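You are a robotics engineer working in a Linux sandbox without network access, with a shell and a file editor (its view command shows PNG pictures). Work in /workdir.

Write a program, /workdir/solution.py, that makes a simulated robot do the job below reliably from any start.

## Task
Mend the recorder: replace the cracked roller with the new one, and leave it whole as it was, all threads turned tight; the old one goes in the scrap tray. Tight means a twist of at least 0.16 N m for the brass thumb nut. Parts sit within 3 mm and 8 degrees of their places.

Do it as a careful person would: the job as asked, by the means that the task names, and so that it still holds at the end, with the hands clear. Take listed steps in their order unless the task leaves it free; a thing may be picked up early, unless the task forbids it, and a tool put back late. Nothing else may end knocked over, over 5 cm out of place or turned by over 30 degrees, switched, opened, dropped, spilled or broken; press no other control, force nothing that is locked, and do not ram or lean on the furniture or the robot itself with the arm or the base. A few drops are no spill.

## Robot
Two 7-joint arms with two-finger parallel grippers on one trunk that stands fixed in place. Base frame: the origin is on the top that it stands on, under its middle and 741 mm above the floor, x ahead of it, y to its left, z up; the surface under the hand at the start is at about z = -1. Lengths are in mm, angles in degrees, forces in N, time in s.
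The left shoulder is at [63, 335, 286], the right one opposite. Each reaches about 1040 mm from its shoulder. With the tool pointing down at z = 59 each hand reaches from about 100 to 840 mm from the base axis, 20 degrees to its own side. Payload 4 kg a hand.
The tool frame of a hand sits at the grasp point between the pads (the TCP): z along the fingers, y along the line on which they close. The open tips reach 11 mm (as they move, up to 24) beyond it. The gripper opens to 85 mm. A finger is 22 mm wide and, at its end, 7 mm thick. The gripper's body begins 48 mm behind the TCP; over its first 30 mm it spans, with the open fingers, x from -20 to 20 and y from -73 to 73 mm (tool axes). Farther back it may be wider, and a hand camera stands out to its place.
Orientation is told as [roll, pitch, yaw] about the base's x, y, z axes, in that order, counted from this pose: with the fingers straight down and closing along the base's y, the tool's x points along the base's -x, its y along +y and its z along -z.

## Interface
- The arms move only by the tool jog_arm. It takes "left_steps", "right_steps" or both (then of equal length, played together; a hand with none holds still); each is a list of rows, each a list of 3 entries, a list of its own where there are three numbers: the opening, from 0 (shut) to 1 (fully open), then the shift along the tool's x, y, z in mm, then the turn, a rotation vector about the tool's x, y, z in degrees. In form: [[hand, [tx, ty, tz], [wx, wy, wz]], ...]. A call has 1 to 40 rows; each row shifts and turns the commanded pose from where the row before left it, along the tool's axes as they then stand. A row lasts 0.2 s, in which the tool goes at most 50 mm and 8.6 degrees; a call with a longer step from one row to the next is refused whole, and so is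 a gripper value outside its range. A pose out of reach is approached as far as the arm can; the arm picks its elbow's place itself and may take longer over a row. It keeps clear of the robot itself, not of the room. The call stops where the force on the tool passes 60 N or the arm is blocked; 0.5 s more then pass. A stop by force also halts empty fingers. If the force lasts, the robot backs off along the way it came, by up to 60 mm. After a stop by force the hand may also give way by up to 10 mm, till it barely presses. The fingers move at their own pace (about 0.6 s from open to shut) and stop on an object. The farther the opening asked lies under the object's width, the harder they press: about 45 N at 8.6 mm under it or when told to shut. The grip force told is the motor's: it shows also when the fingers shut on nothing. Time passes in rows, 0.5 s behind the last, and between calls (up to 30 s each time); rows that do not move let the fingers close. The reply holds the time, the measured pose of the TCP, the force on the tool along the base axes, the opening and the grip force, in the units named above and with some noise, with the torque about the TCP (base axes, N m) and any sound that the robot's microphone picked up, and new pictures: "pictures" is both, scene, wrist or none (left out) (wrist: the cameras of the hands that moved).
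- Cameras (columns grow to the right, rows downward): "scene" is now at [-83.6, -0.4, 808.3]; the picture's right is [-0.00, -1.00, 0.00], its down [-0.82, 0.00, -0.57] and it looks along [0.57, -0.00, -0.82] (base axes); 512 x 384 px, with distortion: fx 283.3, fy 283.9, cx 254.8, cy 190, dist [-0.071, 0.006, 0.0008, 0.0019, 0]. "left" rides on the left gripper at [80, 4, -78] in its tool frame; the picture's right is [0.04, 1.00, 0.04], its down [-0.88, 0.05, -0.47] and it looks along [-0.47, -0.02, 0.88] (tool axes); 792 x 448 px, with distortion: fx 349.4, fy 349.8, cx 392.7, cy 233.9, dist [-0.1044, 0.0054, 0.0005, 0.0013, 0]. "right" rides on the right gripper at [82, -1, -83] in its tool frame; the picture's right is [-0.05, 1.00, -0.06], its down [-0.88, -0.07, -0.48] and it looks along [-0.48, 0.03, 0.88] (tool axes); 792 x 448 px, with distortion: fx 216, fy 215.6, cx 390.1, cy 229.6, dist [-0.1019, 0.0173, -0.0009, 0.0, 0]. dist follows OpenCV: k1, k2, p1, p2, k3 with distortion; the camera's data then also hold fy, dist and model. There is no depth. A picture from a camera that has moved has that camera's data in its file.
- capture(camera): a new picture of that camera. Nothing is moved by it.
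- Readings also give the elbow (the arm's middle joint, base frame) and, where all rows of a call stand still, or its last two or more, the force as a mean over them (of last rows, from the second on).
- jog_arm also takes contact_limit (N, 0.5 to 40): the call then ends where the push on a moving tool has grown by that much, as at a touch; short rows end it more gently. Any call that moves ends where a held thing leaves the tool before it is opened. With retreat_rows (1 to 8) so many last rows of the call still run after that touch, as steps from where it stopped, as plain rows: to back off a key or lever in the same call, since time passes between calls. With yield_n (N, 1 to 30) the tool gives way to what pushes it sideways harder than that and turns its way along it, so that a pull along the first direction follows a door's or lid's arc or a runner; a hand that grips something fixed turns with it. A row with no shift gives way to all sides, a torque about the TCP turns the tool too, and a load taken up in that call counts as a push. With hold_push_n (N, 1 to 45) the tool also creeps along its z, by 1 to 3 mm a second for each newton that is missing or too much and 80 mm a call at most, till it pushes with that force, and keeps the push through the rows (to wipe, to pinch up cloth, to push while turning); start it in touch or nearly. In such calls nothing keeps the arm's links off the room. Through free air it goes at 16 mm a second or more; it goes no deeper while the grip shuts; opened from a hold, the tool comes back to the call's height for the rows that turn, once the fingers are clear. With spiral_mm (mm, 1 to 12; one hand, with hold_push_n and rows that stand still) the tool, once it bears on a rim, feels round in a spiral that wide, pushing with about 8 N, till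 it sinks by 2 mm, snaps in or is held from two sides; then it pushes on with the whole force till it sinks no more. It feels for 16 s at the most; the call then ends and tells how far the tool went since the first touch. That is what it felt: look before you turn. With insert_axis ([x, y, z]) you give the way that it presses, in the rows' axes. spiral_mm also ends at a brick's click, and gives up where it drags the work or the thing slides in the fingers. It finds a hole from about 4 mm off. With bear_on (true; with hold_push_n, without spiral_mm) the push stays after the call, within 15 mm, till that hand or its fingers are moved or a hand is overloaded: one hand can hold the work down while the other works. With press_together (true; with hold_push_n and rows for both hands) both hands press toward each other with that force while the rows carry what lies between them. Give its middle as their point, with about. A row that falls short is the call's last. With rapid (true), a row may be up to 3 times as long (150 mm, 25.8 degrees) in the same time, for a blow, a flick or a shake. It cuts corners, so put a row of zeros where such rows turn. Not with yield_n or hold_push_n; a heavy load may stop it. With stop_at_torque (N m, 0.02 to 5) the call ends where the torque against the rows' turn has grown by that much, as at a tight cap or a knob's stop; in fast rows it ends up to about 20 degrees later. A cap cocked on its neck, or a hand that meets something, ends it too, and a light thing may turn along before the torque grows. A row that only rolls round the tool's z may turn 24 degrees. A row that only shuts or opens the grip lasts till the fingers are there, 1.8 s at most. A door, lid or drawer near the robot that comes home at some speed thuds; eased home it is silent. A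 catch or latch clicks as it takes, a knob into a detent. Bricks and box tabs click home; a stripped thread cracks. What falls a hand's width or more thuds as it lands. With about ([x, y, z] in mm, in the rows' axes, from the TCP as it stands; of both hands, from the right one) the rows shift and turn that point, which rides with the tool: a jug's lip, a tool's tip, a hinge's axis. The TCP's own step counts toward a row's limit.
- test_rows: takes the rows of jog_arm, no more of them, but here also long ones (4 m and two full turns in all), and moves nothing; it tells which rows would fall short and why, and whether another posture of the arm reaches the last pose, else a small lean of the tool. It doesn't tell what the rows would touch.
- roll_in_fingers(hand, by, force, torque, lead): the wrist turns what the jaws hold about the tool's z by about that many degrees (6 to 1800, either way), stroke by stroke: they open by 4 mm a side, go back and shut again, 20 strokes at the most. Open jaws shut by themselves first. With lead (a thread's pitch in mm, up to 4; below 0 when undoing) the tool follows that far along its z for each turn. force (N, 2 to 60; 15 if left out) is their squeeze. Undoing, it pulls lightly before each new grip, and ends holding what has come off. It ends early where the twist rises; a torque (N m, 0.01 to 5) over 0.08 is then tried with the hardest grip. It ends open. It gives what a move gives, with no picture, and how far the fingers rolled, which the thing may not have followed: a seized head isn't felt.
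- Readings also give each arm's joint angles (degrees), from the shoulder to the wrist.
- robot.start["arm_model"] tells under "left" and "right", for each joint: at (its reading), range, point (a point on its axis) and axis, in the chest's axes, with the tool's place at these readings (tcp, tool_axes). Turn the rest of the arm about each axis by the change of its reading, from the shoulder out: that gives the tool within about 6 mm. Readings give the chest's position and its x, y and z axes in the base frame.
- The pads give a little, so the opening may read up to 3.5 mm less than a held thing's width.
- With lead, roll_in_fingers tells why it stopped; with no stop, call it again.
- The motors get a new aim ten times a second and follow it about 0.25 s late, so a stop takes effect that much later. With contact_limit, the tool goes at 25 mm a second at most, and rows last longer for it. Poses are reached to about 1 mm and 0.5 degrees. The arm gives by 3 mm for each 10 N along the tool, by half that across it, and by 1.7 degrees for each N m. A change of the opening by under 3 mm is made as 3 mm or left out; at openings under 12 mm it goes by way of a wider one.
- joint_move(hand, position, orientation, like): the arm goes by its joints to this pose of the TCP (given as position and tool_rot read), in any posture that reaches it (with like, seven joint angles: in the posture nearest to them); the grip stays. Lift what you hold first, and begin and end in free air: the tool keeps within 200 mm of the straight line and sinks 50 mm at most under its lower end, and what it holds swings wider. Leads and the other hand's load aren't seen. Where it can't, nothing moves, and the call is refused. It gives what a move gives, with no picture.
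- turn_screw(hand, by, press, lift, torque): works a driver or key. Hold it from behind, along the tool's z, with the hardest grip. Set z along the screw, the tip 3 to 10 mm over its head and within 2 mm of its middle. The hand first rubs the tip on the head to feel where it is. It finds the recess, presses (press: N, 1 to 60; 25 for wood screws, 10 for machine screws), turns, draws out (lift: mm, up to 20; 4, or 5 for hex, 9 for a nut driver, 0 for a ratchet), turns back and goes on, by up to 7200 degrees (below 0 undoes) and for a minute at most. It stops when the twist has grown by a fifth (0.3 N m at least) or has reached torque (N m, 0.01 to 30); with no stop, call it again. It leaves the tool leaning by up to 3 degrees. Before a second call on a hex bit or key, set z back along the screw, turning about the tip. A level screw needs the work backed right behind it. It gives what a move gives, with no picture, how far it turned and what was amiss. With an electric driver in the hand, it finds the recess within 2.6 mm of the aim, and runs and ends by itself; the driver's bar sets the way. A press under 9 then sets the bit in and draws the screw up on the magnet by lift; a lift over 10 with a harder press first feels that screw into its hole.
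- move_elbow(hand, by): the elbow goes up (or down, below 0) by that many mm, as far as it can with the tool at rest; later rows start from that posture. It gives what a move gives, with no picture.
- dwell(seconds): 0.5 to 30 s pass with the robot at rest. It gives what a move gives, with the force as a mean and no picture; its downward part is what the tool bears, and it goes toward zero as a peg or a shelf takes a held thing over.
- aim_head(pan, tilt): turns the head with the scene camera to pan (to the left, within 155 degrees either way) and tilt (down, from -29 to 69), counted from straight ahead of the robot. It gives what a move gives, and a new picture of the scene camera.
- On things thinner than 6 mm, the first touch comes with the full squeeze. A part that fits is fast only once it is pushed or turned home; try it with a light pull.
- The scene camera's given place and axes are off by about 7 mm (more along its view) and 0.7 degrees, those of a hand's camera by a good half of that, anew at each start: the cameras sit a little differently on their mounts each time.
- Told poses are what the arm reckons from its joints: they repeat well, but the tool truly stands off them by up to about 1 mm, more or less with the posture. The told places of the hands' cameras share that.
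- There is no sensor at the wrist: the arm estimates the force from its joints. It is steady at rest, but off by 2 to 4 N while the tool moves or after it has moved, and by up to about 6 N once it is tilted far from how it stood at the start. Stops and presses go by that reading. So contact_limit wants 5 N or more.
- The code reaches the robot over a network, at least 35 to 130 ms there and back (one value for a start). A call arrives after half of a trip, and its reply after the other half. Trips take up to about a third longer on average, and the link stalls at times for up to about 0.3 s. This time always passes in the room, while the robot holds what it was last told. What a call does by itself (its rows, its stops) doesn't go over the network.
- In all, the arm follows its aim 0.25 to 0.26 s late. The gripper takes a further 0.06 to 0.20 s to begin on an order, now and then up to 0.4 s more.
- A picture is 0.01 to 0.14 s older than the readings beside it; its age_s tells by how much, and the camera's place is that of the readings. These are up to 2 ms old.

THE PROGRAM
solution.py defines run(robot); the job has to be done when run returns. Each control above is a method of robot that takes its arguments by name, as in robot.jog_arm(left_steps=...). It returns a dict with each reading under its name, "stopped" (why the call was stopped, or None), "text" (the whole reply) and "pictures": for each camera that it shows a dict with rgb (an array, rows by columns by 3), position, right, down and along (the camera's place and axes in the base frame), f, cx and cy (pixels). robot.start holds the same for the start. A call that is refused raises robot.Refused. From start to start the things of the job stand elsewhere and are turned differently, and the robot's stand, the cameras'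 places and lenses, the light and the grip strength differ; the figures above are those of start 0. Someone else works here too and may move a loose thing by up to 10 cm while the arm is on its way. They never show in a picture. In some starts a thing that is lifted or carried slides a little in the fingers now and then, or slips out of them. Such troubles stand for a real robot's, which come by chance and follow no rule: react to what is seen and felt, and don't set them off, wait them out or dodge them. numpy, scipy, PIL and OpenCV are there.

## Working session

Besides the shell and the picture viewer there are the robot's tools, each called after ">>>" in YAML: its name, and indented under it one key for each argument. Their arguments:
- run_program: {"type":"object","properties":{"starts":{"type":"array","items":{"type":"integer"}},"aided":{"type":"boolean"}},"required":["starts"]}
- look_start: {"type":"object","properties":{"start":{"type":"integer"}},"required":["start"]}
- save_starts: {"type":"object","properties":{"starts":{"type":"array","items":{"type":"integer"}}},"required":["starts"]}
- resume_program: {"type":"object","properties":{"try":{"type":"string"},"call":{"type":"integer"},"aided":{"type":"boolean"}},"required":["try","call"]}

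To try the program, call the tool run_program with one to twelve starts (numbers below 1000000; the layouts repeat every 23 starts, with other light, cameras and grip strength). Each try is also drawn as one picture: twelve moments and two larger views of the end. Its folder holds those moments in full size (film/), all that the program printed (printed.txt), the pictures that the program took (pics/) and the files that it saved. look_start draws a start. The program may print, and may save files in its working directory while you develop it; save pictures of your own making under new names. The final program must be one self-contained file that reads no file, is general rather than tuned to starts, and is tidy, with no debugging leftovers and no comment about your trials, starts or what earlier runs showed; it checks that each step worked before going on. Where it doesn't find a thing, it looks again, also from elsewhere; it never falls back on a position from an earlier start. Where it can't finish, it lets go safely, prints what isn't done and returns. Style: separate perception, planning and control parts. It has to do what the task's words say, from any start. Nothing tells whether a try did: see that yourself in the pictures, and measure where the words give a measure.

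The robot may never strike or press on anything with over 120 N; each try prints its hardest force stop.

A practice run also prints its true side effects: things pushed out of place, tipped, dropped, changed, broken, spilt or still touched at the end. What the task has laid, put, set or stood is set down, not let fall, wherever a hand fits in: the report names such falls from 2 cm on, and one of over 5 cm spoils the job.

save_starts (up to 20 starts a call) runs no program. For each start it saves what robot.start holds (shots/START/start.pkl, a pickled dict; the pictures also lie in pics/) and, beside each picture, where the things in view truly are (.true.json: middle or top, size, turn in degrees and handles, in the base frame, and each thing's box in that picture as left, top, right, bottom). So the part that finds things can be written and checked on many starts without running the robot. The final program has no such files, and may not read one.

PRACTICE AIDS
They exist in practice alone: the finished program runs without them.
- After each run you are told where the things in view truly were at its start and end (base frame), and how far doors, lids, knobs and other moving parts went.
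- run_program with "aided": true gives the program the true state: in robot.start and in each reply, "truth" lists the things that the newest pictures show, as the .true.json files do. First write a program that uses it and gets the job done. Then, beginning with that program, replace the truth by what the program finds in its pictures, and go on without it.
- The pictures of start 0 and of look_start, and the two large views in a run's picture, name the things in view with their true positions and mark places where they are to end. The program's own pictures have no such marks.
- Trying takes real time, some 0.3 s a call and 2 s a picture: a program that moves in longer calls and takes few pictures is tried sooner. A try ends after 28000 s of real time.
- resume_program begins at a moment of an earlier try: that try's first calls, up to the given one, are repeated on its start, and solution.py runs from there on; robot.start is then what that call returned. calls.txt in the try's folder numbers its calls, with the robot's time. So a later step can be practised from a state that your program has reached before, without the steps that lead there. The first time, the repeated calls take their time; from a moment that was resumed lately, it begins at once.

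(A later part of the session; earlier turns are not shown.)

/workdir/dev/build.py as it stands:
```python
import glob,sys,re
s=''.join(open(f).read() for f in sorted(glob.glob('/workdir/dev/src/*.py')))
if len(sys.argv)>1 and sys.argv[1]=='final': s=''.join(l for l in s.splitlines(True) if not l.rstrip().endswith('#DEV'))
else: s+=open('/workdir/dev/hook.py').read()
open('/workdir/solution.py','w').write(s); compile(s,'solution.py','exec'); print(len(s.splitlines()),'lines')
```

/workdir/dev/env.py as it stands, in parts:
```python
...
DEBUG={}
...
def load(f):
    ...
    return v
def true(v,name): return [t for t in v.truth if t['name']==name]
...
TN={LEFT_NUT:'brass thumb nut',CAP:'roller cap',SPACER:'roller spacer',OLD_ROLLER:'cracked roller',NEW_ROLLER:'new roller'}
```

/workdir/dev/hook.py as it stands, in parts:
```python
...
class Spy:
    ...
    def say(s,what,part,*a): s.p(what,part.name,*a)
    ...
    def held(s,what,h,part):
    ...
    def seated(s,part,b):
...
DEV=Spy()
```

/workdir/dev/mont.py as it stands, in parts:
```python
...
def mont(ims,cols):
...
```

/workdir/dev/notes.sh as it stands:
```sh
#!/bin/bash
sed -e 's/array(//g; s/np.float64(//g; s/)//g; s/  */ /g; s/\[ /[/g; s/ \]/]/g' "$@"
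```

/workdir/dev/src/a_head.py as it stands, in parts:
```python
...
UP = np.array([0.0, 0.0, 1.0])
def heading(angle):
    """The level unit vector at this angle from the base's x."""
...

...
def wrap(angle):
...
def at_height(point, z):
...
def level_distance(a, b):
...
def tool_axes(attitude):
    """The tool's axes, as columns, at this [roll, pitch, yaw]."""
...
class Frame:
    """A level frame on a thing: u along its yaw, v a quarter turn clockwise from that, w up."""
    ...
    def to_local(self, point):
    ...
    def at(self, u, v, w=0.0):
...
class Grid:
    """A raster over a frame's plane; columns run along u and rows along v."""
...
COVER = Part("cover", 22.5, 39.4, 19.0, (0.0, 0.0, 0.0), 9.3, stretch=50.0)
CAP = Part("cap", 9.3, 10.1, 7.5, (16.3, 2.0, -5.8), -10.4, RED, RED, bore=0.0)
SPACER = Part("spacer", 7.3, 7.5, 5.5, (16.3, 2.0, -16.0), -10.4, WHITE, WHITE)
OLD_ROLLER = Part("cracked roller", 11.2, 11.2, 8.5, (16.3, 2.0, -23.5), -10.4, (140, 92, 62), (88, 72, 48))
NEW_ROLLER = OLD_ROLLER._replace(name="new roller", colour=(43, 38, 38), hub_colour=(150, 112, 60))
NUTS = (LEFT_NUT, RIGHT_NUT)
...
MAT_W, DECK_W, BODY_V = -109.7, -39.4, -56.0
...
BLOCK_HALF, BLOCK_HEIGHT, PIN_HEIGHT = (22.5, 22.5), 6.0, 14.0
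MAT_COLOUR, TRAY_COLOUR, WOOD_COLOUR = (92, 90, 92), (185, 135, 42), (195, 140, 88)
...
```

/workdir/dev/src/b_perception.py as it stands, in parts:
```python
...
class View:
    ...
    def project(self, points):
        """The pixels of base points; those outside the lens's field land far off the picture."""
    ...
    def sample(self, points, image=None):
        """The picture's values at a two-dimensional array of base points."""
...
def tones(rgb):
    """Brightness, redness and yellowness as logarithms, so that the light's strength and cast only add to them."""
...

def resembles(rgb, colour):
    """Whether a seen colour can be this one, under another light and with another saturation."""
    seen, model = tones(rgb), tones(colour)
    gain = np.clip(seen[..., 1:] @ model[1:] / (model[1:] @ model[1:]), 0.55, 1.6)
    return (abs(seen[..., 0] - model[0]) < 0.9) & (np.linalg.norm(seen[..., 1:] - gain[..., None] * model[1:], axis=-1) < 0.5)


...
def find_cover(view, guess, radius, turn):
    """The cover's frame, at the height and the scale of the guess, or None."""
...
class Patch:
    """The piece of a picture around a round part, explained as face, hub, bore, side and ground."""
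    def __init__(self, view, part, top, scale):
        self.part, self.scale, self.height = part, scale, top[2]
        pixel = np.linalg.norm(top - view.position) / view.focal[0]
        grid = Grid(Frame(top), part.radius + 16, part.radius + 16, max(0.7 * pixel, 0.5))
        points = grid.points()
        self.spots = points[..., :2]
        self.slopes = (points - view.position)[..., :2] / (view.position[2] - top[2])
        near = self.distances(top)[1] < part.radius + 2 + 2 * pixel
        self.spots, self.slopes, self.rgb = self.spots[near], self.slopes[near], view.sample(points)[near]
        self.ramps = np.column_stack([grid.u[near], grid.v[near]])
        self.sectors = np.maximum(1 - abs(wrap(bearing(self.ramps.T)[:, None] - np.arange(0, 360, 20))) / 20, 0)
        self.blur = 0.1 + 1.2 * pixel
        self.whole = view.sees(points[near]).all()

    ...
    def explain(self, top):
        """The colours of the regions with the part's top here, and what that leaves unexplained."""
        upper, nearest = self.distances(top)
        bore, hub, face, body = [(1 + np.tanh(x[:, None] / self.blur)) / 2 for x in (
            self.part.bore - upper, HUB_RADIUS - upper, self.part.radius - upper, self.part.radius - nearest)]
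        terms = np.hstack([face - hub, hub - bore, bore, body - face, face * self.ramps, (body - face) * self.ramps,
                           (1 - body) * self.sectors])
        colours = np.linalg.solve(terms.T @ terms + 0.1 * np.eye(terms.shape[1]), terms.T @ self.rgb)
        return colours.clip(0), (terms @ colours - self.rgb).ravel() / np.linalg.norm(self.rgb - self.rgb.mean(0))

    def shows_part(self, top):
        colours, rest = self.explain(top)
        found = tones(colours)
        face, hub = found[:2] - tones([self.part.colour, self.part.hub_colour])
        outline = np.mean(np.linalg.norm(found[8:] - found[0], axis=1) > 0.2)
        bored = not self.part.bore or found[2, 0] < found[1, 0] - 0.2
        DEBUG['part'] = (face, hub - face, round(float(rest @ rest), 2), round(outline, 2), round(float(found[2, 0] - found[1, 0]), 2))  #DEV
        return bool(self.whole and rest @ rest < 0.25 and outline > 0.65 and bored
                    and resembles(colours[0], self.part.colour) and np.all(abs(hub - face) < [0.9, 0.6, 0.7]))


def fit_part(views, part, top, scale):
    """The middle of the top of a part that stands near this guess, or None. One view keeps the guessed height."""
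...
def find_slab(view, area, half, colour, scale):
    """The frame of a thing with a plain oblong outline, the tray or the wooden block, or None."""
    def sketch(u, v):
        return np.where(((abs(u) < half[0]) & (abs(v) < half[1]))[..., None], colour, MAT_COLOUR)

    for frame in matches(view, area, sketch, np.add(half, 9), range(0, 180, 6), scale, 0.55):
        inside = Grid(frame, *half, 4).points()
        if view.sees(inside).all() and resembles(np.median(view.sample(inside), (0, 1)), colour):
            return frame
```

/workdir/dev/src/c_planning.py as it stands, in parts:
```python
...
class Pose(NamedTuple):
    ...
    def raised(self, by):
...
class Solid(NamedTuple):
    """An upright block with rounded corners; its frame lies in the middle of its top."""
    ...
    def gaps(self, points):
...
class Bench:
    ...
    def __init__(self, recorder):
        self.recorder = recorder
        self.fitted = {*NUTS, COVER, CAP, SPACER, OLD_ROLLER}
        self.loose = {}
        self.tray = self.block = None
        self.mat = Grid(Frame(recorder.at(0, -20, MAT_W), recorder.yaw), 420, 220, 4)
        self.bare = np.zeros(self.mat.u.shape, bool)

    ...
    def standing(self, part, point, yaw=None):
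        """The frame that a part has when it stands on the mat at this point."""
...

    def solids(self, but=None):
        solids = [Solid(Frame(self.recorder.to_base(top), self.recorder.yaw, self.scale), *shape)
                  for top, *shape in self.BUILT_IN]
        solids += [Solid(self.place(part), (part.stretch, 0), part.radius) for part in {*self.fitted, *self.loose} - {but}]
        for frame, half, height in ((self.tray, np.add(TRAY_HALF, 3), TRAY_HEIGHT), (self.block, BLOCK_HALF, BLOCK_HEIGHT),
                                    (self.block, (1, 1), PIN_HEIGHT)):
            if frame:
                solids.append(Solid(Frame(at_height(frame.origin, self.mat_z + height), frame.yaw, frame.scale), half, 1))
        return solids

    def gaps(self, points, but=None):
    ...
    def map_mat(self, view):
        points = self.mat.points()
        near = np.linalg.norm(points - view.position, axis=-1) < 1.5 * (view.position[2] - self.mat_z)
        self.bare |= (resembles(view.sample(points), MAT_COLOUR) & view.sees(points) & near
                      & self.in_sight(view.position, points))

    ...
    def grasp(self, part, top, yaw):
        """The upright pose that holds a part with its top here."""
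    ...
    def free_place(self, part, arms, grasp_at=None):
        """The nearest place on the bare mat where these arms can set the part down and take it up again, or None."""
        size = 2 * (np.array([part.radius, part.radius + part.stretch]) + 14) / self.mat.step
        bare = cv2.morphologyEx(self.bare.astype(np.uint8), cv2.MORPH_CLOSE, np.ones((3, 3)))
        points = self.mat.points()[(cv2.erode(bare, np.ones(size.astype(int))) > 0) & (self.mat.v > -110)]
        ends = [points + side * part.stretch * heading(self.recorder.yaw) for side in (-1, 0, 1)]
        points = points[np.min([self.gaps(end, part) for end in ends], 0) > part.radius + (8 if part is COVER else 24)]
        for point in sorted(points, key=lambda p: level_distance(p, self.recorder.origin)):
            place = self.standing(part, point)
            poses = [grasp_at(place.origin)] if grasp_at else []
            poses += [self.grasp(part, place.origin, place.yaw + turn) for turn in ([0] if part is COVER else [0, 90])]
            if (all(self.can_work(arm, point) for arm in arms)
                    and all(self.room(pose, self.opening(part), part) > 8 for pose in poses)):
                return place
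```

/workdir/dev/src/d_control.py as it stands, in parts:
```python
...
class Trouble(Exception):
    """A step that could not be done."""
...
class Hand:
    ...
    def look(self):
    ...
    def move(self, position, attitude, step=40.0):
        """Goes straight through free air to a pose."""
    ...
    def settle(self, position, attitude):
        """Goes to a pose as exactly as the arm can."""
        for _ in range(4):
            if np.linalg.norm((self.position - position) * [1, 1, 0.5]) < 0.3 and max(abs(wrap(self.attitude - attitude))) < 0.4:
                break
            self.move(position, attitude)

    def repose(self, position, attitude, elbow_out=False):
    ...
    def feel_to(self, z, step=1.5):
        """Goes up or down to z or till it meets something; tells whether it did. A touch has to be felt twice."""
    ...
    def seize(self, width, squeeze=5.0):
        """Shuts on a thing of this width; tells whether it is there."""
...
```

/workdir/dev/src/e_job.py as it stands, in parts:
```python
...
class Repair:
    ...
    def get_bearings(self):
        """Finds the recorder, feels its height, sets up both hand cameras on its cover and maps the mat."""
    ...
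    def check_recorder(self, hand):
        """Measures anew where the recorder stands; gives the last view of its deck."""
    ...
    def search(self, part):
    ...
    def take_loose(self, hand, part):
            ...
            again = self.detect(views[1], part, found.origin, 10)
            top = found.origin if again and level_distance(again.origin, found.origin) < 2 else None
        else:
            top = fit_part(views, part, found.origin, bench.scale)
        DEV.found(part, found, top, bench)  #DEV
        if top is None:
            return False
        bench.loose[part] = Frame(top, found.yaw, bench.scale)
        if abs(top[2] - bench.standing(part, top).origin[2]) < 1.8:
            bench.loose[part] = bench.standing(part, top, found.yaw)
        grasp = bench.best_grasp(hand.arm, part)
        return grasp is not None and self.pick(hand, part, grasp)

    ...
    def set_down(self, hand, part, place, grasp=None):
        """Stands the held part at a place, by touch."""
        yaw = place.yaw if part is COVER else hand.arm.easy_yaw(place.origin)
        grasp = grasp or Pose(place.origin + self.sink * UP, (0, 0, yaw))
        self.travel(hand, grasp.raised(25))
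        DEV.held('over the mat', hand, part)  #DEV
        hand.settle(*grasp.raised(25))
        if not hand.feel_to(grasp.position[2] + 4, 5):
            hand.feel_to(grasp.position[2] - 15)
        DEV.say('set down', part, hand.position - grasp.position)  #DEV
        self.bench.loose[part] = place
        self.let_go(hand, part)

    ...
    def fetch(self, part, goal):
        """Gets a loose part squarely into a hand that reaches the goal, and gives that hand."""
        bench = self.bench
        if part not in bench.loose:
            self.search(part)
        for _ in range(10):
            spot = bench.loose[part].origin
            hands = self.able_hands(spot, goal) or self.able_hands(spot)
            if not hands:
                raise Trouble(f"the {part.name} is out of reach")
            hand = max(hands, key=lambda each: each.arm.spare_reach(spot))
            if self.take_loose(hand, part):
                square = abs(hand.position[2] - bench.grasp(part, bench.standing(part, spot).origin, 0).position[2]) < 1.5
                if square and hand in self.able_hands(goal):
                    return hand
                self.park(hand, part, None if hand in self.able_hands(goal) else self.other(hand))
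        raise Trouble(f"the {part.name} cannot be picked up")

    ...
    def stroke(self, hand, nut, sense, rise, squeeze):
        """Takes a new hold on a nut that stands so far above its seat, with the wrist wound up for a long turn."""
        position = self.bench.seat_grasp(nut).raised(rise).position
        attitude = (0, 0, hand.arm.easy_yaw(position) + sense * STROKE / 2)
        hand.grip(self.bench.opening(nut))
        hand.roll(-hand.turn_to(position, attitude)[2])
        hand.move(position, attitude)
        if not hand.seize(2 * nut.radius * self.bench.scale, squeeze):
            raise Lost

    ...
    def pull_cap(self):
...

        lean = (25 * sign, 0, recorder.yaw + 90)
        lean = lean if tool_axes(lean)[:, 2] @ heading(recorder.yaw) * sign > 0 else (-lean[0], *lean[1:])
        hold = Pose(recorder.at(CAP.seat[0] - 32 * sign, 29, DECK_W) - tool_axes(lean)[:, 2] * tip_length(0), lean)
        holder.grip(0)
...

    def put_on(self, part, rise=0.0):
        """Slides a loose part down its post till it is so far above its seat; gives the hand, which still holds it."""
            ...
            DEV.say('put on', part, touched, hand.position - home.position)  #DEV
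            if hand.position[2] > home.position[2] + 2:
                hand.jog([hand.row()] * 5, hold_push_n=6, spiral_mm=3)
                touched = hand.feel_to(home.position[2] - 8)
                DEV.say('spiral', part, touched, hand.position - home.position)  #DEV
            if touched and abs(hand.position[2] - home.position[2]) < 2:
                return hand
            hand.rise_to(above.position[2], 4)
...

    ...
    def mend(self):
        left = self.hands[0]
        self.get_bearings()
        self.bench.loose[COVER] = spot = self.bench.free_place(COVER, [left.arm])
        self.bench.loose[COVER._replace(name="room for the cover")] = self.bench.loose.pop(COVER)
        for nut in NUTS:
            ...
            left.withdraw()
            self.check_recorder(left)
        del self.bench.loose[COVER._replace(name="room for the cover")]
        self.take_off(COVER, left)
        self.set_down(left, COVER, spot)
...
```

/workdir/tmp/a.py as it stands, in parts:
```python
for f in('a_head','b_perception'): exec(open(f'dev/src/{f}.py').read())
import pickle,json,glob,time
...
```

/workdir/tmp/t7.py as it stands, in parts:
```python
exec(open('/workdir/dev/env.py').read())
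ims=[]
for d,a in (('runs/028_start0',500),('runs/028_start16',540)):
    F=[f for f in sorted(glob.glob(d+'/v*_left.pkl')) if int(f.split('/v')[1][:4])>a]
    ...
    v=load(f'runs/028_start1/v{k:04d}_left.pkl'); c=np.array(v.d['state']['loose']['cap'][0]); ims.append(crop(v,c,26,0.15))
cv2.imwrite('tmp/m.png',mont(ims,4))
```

```bash
cd /workdir && dev/notes.sh runs/029_start0/notes.txt | sed 's/-0\. /0 /g; s/0\. /0 /g' | grep -v "\[0 0 0 0 0 0 0 0 0 0 0 0 0 "
```

```text
18 25 x+.2
18 25 [[0.2 0.2 1.5 1.3 1.3 1.3 1.3 1.9 1.9 1.8 1.9 3.1 3. 3.]
 [-0.3 -0.3 -0.5 -0.5 -0.5 -0.5 -0.5 -0.2 -0.2 -0.1 -0.2 -0.5 -0.4 -0.4]
 [-0.2 -0.1 0.2 0.2 0.2 0.2 0.2 -0.2 -0.5 -0.4 -0.4 0 -0.1 -0.1]
32 39 x-.2
32 39 [[0 0 0 -1.2 -1. -1. -1. -1. -1. -2.1 -2.1 -2.1 -2.1 -2.1]
 [0 0 0 0.6 0.6 0.6 0.6 0.6 0.6 0.1 0.1 0.1 0.1 0.1]
 [0 0 0 -0.1 -0.2 -0.1 -0.2 -0.2 -0.2 -0.3 -0.2 -0.2 -0.2 -0.2]
 [0 0 0 0 0 0 0 0 0 -0.1 -0.1 -0.1 -0.1 -0.1]
46 53 y+.2
46 53 [[-0.4 -0.4 -0.4 -0.4 -0.4 -0.4 -0.9 -0.9 -0.9 -0.9 -0.1 -0.1 -0.6 -0.6]
 [0.9 0.8 0.8 0.8 0.8 0.8 1.9 1.9 1.9 1.9 2. 2. 3. 3.]
 [-0.1 -0.1 -0.1 -0.1 -0.1 -0.1 0.2 0.1 0.1 0.1 0.2 0.1 0.2 0.1]
 [0.1 0.1 0.1 0.1 0.1 0.1 0.1 0.1 0.1 0.1 0.1 0.1 0.1 0.1]
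60 67 z+.2
60 67 [[0 0 0 0.1 0.1 0.1 0.1 0.1 0.1 0.1 0.1 0.1 0.1 0.2]
 [0 0 0 0.2 0.2 0.2 0.2 0.2 0 0 0 0 0 -0.1]
 [0 0 0 1.1 1. 1. 1. 1. 2. 1.9 1.9 1.9 1.9 3.1]
74 81 rx.1
74 81 [[0 0 0.1 0.4 0.3 0.3 0.3 -0.2 -0.3 -0.3 -0.3 -0.3 -0.3 -0.3]
 [0 0 0 0.3 0.3 0.3 0.3 -0.7 -0.5 -0.5 -0.3 -0.2 -0.2 -0.2]
 [-0.1 0 -0.1 -0.7 -0.7 -0.7 -0.7 0 -0.2 -0.1 -0.2 -0.2 -0.3 -0.3]
 [0 0 0 0.3 0.3 0.3 0.3 0.8 0.8 0.8 1.2 1.2 1.2 1.2]
 [0 0 0 -0.1 -0.1 -0.1 -0.1 -0.2 -0.2 -0.2 0 0 0 -0.]
 [0 0 0 0 0 0 0 -0.1 -0.1 -0.1 -0.1 -0.1 -0.1 -0.1]]
88 98 out and back +.2
88 98 [[0.6 0.3 1.2 1.3 1.4 1.4 1.7 2. 1.9 2.3 2.3 3. 3.1 3.2]
 [-0.5 0.5 0.1 0.5 0.1 0.1 0.1 0.3 0.2 0.1 0 0.1 0 -0.3]
 [0.1 -0.1 -0.3 -0.5 0.2 0.1 -0.8 0.3 0.4 0.6 0 -0.2 -0.4 -0.4]
 [0.1 0 0.1 0 0 0.1 0.1 0 0.1 0.1 0.1 0.1 0 0.1]]
102 112 x.2 z3
102 112 [[0.2 0.2 0.1 0.3 1.1 1.6 1.4 1.5 1.3 1.4 1.3 2.4 2.3 2.3]
 [0.1 0.3 0.3 0.3 1. 0.2 0.2 0.4 0.4 0.5 0.5 0.2 0 0.3]
 [3.1 6.2 9.1 12.3 15.2 18.7 21.5 24.5 27.5 30.8 33.5 36.5 39.5 42.5]
 [-0.1 -0.1 -0.1 -0.1 -0.1 -0.1 -0.1 -0.1 -0.1 -0.1 -0.1 -0.1 -0.1 -0.1]]
116 126 x.2 limit
116 126 [[0 0 0.7 0.7 0.7 1.6 1.5 2. 1.9 1.9 1.9 2.7 2.7 3.2]
 [0 0 0.6 0.6 0.6 -0.5 -0.4 0 0.1 0.1 0.1 0.5 0.5 -0.3]
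 [-0.2 -0.2 -0.1 -0.3 -0.2 -0.1 0 0.1 -0.4 -0.3 -0.3 -0.2 -0.4 -0.4]
130 140 x.2 yield
130 140 [[-0.1 -0.1 -0.1 0.8 0.8 0.8 0.8 0.8 0.8 2.3 2.3 2.3 2.3 2.3]
 [0 0 0 0.4 0.4 0.4 0.4 0.4 0.4 0.2 0.2 0.2 0.2 0.2]
 [-0.1 0 0 0.4 0.3 0.3 0.3 0.3 0.3 0.3 0.2 0.2 0.2 0.2]
144 154 x.2 about
144 154 [[0 0.7 0.7 0.7 0.7 1.2 1.2 1.6 1.6 1.6 2.5 2.5 2.5 2.5]
 [0 0.6 0.6 0.6 0.6 -0.5 -0.5 -0.1 -0.1 -0.1 0.5 0.5 0.5 0.5]
 [0 0.2 0.1 0.1 0.1 0.1 0.1 -0.1 -0.1 -0.1 0.1 0 0 -0.]
158 169 x.2 rapid
158 169 [[1.4 1.3 1.3 1.3 1.3 1.3 2.3 2.2 2.2 2.2 2.2 2.8 3.7 3.6]
 [-0.4 -0.4 -0.4 -0.4 -0.4 -0.4 0.1 0 0 0 0 -0.8 -0.3 -0.3]
 [0 0 0 0 0 0 0 0.1 0 0.1 0 0 -0.1 -0.1]
```

```bash
cd /workdir && cat > tmp/t9.py <<'E'
exec(open('/workdir/dev/env.py').read())
PARTS={p.name:p for p in (*NUTS,CAP,SPACER,OLD_ROLLER,NEW_ROLLER)}
S=[]
for d in sorted(glob.glob('runs/028_start*')):
    for f in sorted(glob.glob(d+'/v*t.pkl')):
        v=load(f)
        if 'take_loose>look' not in v.d['where']: continue
        for n,F in v.d['state']['loose'].items():
            if n not in PARTS: continue
            p=PARTS[n]; T=[np.array([*t['centre'][:2],F[0][2]]) for t in true(v,TN.get(p,'brass thumb nut')) if t['tilt']<3]
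            T=[c for c in T if level_distance(c,F[0])<5]
            if not T: continue
            c=T[0]; c[2]=v.d['state']['recorder'][0][2]+(MAT_W+p.height)*F[2]; l=v.tool.T@(c-v.position)
            if l[2]<180 and abs(l[1])<8 and -0.7<l[0]/l[2]<-0.15 and sum(1 for s in S if s[4:]==(d,n,l[0]/l[2]<-0.45))<2: S.append((v,p,c,F[2],d,n,l[0]/l[2]<-0.45))
print(len(S))
base_init=Patch.__init__
def variant(space,opening):
    def init(self,view,part,top,scale):
        keep=view.rgb
        if opening: 
            view.rgb=np.minimum(keep,cv2.medianBlur(keep,5)*1.15+4)
        base_init(self,view,part,top,scale); view.rgb=keep
        if space=='tones': self.rgb=tones(self.rgb)+5
        if space=='sqrt': self.rgb=np.sqrt(self.rgb)@np.array([[.25,.5,.25],[1,-1,0],[0,1,-1]]).T
        if space=='chroma': self.rgb=self.rgb@np.array([[.25,.5,.25],[1,-1,0],[0,1,-1]]).T
    Patch.__init__=init
Patch.shows_part=lambda s,top:(DEBUG.__setitem__('r',(s.explain(top)[1]**2).sum()),True)[1]
for space,op in (('rgb',0),('rgb',1),('chroma',0),('sqrt',0),('tones',0)):
    variant(space,op); R={}
    for v,p,c,sc,d,n,obl in S:
        t=fit_part([v],p,c,sc); R.setdefault((n.split()[-1],obl),[]).append([(v.tool.T@(t-c))[0],DEBUG['r']])
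    print(space,op,' | '.join('%s%d %.2f±%.2f r%.2f'%(k[0],k[1],np.mean(x,0)[0],np.std(x,0)[0],np.max(x,0)[1]) for k,x in sorted(R.items())))
E
python tmp/t9.py; cat > tmp/t10.py <<'E'
exec(open('/workdir/dev/env.py').read())
ims=[]
for d in ('runs/028_start16','runs/028_start0'):
  for f in sorted(glob.glob(d+'/v*t.pkl')):
    v=load(f)
    if 'held' in v.d['where']:
        c=v.project(np.array(v.d['p'])+v.tool@[0,0,15]); h=int(v.focal[0]*(0.17 if v.d['w']<40 else 0.6))
        im=cv2.resize(cv2.getRectSubPix(v.rgb.astype(np.uint8),(2*h,2*h),tuple(c)),(150,150),interpolation=cv2.INTER_CUBIC)[:,:,::-1].copy(); cv2.putText(im,f.split('/v')[1][:6],(2,10),0,.35,(0,255,0)); ims.append(im)
cv2.imwrite('tmp/m.png',mont(ims,10))
E
python tmp/t10.py
```

```text
25
rgb 0 cap0 0.27±0.06 r0.08 | cap1 0.74±0.28 r0.12 | nut0 0.33±0.21 r0.17 | nut1 0.94±0.17 r0.35 | roller0 0.26±0.00 r0.12 | roller1 0.14±0.09 r0.18 | spacer0 0.16±0.15 r0.05 | spacer1 0.42±0.13 r0.06
rgb 1 cap0 0.28±0.05 r0.07 | cap1 0.65±0.24 r0.11 | nut0 0.31±0.19 r0.12 | nut1 0.90±0.16 r0.30 | roller0 0.24±0.00 r0.11 | roller1 0.07±0.15 r0.13 | spacer0 0.16±0.15 r0.05 | spacer1 0.42±0.13 r0.06
chroma 0 cap0 0.22±0.04 r0.03 | cap1 0.51±0.18 r0.05 | nut0 0.22±0.16 r0.13 | nut1 0.80±0.18 r0.23 | roller0 0.25±0.00 r0.10 | roller1 0.14±0.09 r0.17 | spacer0 0.16±0.15 r0.05 | spacer1 0.42±0.13 r0.06
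sqrt 0 cap0 0.10±0.02 r0.04 | cap1 0.47±0.19 r0.06 | nut0 0.22±0.17 r0.13 | nut1 0.67±0.17 r0.17 | roller0 0.25±0.00 r0.10 | roller1 0.13±0.11 r0.14 | spacer0 0.17±0.16 r0.07 | spacer1 0.41±0.13 r0.07
tones 0 cap0 0.03±0.02 r0.03 | cap1 0.43±0.21 r0.05 | nut0 -0.01±0.16 r0.12 | nut1 0.22±0.16 r0.11 | roller0 0.24±0.00 r0.11 | roller1 0.10±0.10 r0.14 | spacer0 0.19±0.17 r0.10 | spacer1 0.39±0.14 r0.08
```

View /workdir/tmp/m.png

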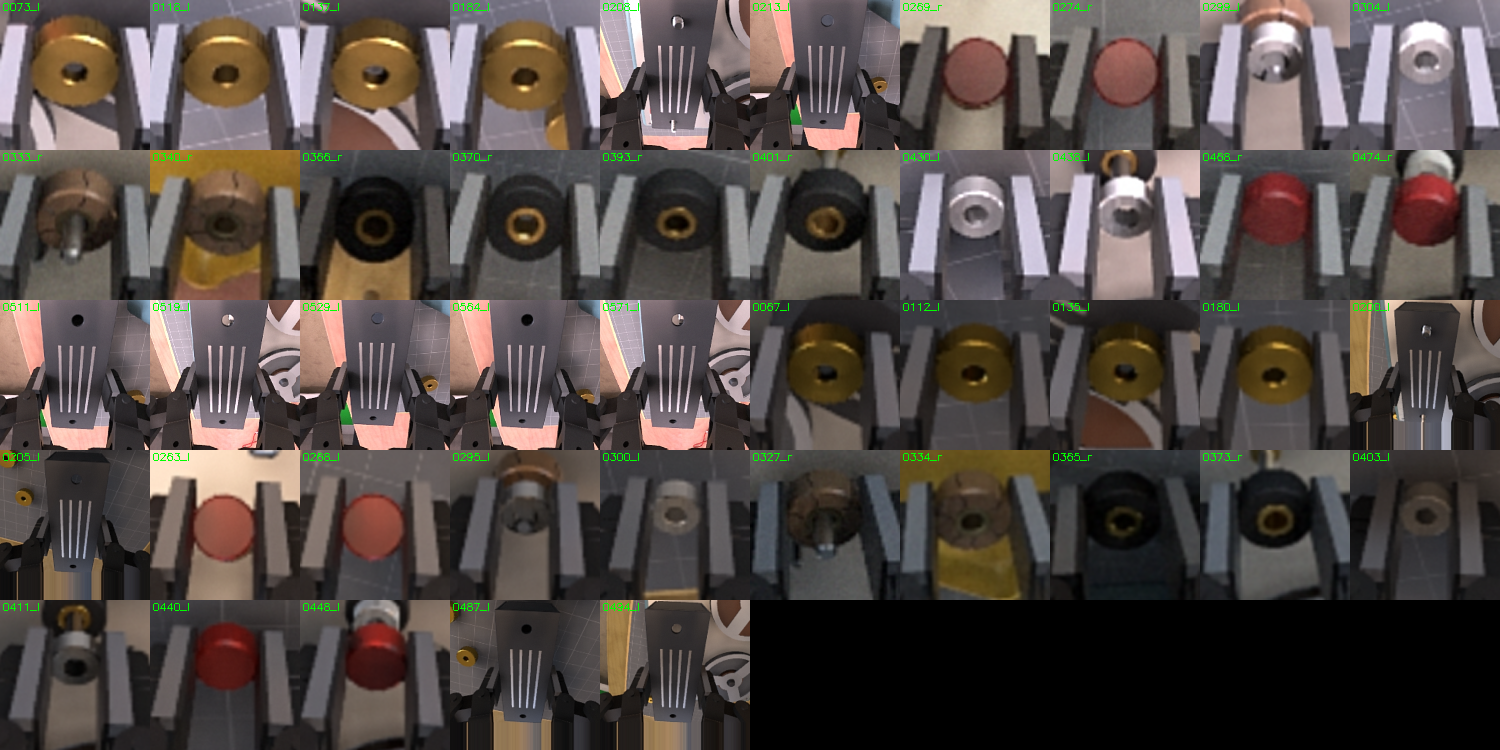

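```bash
cd /workdir && grep -E "^(7[3-9]|8[0-3]) " runs/028_start16/trace.txt | sed -E 's/ [a-z_>]*>([a-z_]+>[a-z_]+) / \1 /' | cut -c1-170; python - <<'E'
import re
def sub(f,a,b,n=1):
    s=open(f).read(); assert a in s,(f,a); open(f,'w').write(s.replace(a,b) if n==0 else s.replace(a,b,n))
A,B,C,D,E=[f'dev/src/{x}.py' for x in('a_head','b_perception','c_planning','d_control','e_job')]
sub(A,'(16.3, 2.0,','(17.2, 1.8,',0)
sub(B,'self.slopes[near], view.sample(points)[near]','self.slopes[near], tones(view.sample(points)[near])')
sub(B,'self.spots, self.slopes, self.rgb =','self.spots, self.slopes, self.tones =')
sub(B,'''        colours = np.linalg.solve(terms.T @ terms + 0.1 * np.eye(terms.shape[1]), terms.T @ self.rgb)
        return colours.clip(0), (terms @ colours - self.rgb).ravel() / np.linalg.norm(self.rgb - self.rgb.mean(0))
''','''        contrast = self.tones - self.tones.mean(0)
        fitted = np.linalg.solve(terms.T @ terms + 0.1 * np.eye(terms.shape[1]), terms.T @ contrast)
        return fitted + self.tones.mean(0), (terms @ fitted - contrast).ravel() / np.linalg.norm(contrast)
''')
sub(B,'''        colours, rest = self.explain(top)
        found = tones(colours)
''','''        found, rest = self.explain(top)
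''')
sub(B,'"""The colours of the regions','"""The tones of the regions')
sub(B,'resembles(colours[0], self','resembles(found[0], self')
sub(B,'def resembles(rgb, colour):\n    """Whether a seen colour can be this one,','def resembles(seen, colour):\n    """Whether seen tones can be this colour,')
sub(B,'seen, model = tones(rgb), tones(colour)','model = tones(colour)')
sub(B,'resembles(np.median(view.sample(inside), (0, 1)), colour)','resembles(tones(np.median(view.sample(inside), (0, 1))), colour)')
sub(C,'resembles(view.sample(points), MAT_COLOUR)','resembles(tones(view.sample(points)), MAT_COLOUR)')
sub(C,'Grid(Frame(recorder.at(0, -20, MAT_W), recorder.yaw), 420, 220, 4)','Grid(Frame(recorder.at(0, -30, MAT_W), recorder.yaw), 360, 125, 4)')
sub(C,"[(cv2.erode(bare, np.ones(size.astype(int))) > 0) & (self.mat.v > -110)]","[cv2.erode(bare, np.ones(size.astype(int)), borderValue=0) > 0]")
sub(C,"level_distance(p, self.recorder.origin)):","level_distance(p, self.recorder.at(50 * arms[0].sign, 30))):")
sub(C,'''    def solids(self''','''    def near_block(self, part, point):
        return self.block is not None and Solid(self.block, BLOCK_HALF).gaps(at_height(point, self.mat_z)) < part.radius + 2

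    def solids(self''')
sub(D,'''        for _ in range(4):
            if np.linalg.norm((self.position - position) * [1, 1, 0.5]) < 0.3 and max(abs(wrap(self.attitude - attitude))) < 0.4:
                break
            self.move(position, attitude)
''','''        for _ in range(3):
            shift, turn = position - self.position, wrap(attitude - self.attitude)
            if max(abs(shift)) < 0.6 and max(abs(turn)) < 0.45:
                break
            self.move(self.position + np.round(shift), self.attitude + np.round(2 * turn) / 2)
''')
sub(D,'Goes to a pose as exactly as the arm can.','Goes to a nearby pose as exactly as the arm can: its aim moves in steps of 1 mm and half a degree.')
sub(E,'''        if abs(top[2] - bench.standing(part, top).origin[2]) < 1.8:
            bench.loose[part] = bench.standing(part, top, found.yaw)
''','''        self.square = abs(top[2] - bench.standing(part, top).origin[2]) < 3.5 and not bench.near_block(part, top)
        if self.square:
            eye = views[0].position
            share = (bench.standing(part, top).origin[2] - eye[2]) / (top[2] - eye[2])
            bench.loose[part] = bench.standing(part, eye + share * (top - eye), found.yaw)
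''')
sub(E,'''                square = abs(hand''','''                square = self.square and abs(hand''')
sub(E,'''        if not hand.feel_to(grasp.position[2] + 4, 5):
            hand.feel_to(grasp.position[2] - 15)
''','''        if not (hand.feel_to(grasp.position[2] + 4, 5) or hand.feel_to(grasp.position[2] - 15)):
            raise Trouble("no ground")
''')
sub(E,"        hand.settle(*grasp.raised(25))\n","")
sub(E,"        hand.move(position, attitude)\n        if not hand.seize(2 * nut","        hand.settle(position, (0, 0, hand.attitude[2]))\n        if not hand.seize(2 * nut")
sub(E,'''        lean = (25 * sign, 0, recorder.yaw + 90)
        lean = lean if tool_axes(lean)[:, 2] @ heading(recorder.yaw) * sign > 0 else (-lean[0], *lean[1:])
''','''        lean = (-25 * sign, 0, recorder.yaw + 90)
''')
sub(E,'''        self.get_bearings()
''','''        self.get_bearings()
        self.search(NEW_ROLLER)
''')
sub(E,'''            if hand.position[2] > home.position[2] + 2:
                hand.jog''','''            DEV.say('gap seen', part, self.gap_seen(hand, part, rise), DEBUG['part'])  #DEV
            DEV.held('touching', hand, part)  #DEV
            if hand.position[2] > home.position[2] + 2 and self.gap_seen(hand, part, rise) > 1.5:
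                hand.jog''')
sub(E,'''            if touched and abs(hand.position[2] - home.position[2]) < 2:
''','''            if touched and (abs(hand.position[2] - home.position[2]) < 2 or self.gap_seen(hand, part, rise) < 1.5):
''')
sub(E,'''    def put_on(self''','''    def gap_seen(self, hand, part, rise=0.0):
        """How far from its seat a part seems to be."""
        seat = self.bench.seat(part)
        if part is COVER:
            found = find_cover(hand.look(), seat, 8, 3)
            top = found and found.origin
        else:
            top = fit_part([hand.look()], part, seat.origin + rise * UP, seat.scale)
        return np.inf if top is None else level_distance(top, seat.origin)

    def put_on(self''')
sub(E,'''        self.check_recorder(left)
        DEV.seated(CAP, self.bench)  #DEV
''','''        view = self.check_recorder(left)
        top = fit_part([view], CAP, self.bench.seat(CAP).origin, self.bench.scale)
        DEV.say('spindle', CAP, top is not None and self.bench.recorder.to_local(top))  #DEV
        DEV.seated(CAP, self.bench)  #DEV
''')
E
python dev/build.py; python tmp/t3.py | cut -c1-130
```

```text
73 110.8 snap>look capture {'camera': 'left'}
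74 112.3 stroke>grip l [542.6, 12.9, 152.5] [0.0, 0.2, -153.3] F [1.0, 1.9, -0.8] T -0.09 w 33.5 0.1 q [24, 45, -18, 70, 14, 67, -70] ez 584 
75 116.2 stroke>roll l [542.9, 13.0, 152.1] [0.1, -0.2, 6.0] F [-0.1, 2.1, -0.4] T -0.06 w 33.5 0.0 q [6, 60, -67, 69, 54, 82, 108] ez 500 
76 117.2 stroke>move l [542.8, 11.6, 151.5] [-0.2, 0.4, 6.2] F [-1.1, 1.7, -0.1] T -0.07 w 33.5 0.2 q [6, 60, -67, 69, 54, 82, 108] ez 498 
77 118.6 seize>grip l [542.5, 13.0, 152.2] [0.0, 0.2, 6.3] F [-0.2, 4.3, -0.2] T 0.0 w 23.7 45.4 q [6, 60, -67, 69, 54, 82, 108] ez 499 
78 123.2 unscrew>roll l [542.5, 12.9, 152.8] [0.0, -0.2, -73.6] F [-1.7, 3.5, -0.3] T -0.12 w 23.1 45.5 q [62, 56, 67, 72, -51, 82, -107] ez 513 
79 124.7 stroke>grip l [542.3, 12.0, 151.5] [0.0, -0.2, -73.6] F [-0.6, 0.9, -0.7] T -0.11 w 33.1 0.1 q [62, 57, 67, 72, -51, 82, -107] ez 512 
80 129.4 stroke>roll l [542.5, 12.4, 151.7] [-0.3, 0.0, 5.9] F [-1.7, 0.8, -0.1] T -0.02 w 33.1 0.0 q [7, 59, -64, 69, 51, 80, 109] ez 509 
81 130.5 stroke>move l [542.2, 12.2, 152.6] [-0.2, 0.0, 6.1] F [-0.7, 0.8, -0.4] T -0.12 w 33.1 0.0 q [7, 59, -64, 69, 51, 80, 109] ez 509 
82 131.7 seize>grip l [542.0, 12.6, 152.7] [0.4, 0.0, 6.1] F [-4.0, 2.7, 0.2] T -0.1 w 22.4 26.1 q [7, 59, -64, 69, 51, 81, 109] ez 510 
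83 136.4 unscrew>roll l [542.5, 13.1, 153.6] [-0.2, 0.2, -73.2] F [-0.9, 4.8, -0.5] T -0.1 w 22.8 26.0 q [62, 57, 67, 72, -51, 82, -107] ez 511 
1308 lines
start1/v0055_right.pkl [([0.3, -1.7], 0.61)] [ 0.09 -0.01  0.29] [ 0.59 -0.13 -0.65] 0.07 1.0 -1.73 0.2
start1/v0057_right.pkl [([-0.3, -1.0], 0.56)] [ 0.15 -0.04  0.08] [ 0.57 -0.09  0.02] 0.09 1.0 -2.32 0.2
start12/v0069_right.pkl [([0.8, 0.9], 0.64)] [-0.15 -0.07  0.18] [ 0.09 -0.15 -0.29] 0.07 1.0 -1.56 0.2
start14/v0066_right.pkl [] [-0.03  0.13  0.15] [-0.06 -0.25 -0.69] 0.08 1.0 -0.9 0.2
start14/v0068_right.pkl [([-0.4, 1.0], 0.56)] [-0.08  0.11  0.08] [ 0.29 -0.29 -0.31] 0.15 0.94 -1.44 0.2
start16/v0071_right.pkl [([-1.6, -1.2], 0.53)] [-0.07 -0.06  0.13] [ 0.13 -0.07 -0.51] 0.12 1.0 -1.35 0.1
start16/v0073_right.pkl [([-0.7, -1.0], 0.55)] [ 0.19 -0.08  0.03] [ 0.06 -0.04 -0.36] 0.12 0.94 -1.73 0.2
start2/v0068_right.pkl [([-2.7, 0.4], 0.52)] [0.05 0.11 0.18] [-0.02 -0.27 -0.42] 0.12 1.0 -0.81 0.2
start2/v0070_right.pkl [([-0.4, 0.1], 0.62)] [0.14 0.19 0.22] [ 0.43 -0.23  0.05] 0.08 1.0 -1.41 0.2
start22/v0069_right.pkl [([0.7, -0.7], 0.5)] [ 0.34 -0.11  0.03] [ 0.05 -0.04 -0.38] 0.08 1.0 -1.25 0.2
start22/v0071_right.pkl [([0.4, -0.2], 0.5)] [ 0.3  -0.14 -0.1 ] [0.15 0.01 0.05] 0.12 1.0 -2.04 0.3
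start3/v0066_right.pkl [([-4.4, 0.2], 0.46)] [-0.13  0.2   0.36] [-0.03 -0.24 -0.67] 0.15 1.0 -0.75 0.2
start3/v0068_right.pkl [([-0.8, 0.5], 0.55)] [-0.05  0.24  0.44] [ 0.68 -0.35 -0.5 ] 0.1 1.0 -1.85 0.2
start4/v0067_right.pkl [([0.4, 0.5], 0.69)] [ 0.03 -0.04  0.02] [ 0.11 -0.1  -0.37] 0.07 1.0 -1.19 0.2
start4/v0069_right.pkl [] [ 0.21 -0.03  0.06] [ 0.98 -0.32 -0.22] 0.09 1.0 -2.41 0.2
start5/v0072_right.pkl [([0.2, 0.6], 0.64)] [0.14 0.18 0.14] [ 0.77 -0.3  -0.22] 0.07 1.0 -1.58 0.2
start8/v0066_right.pkl [([0.4, 0.7], 0.58)] [0.18 0.19 0.21] [ 0.32 -0.16 -0.46] 0.08 1.0 -1.67 0.2
start8/v0068_right.pkl [] [0.5  0.08 0.12] [-0.99 -0.33 -1.14] 0.1 0.67 -0.13 0.2
start9/v0067_right.pkl [([-0.2, 0.6], 0.67)] [0.06 0.12 0.21] [-0.43 -0.07 -0.3 ] 0.06 1.0 -0.21 0.2
start9/v0069_right.pkl [([-0.3, 0.3], 0.73)] [0.11 0.16 0.28] [ 0.56 -0.2  -0.1 ] 0.09 1.0 -1.55 0.3
```

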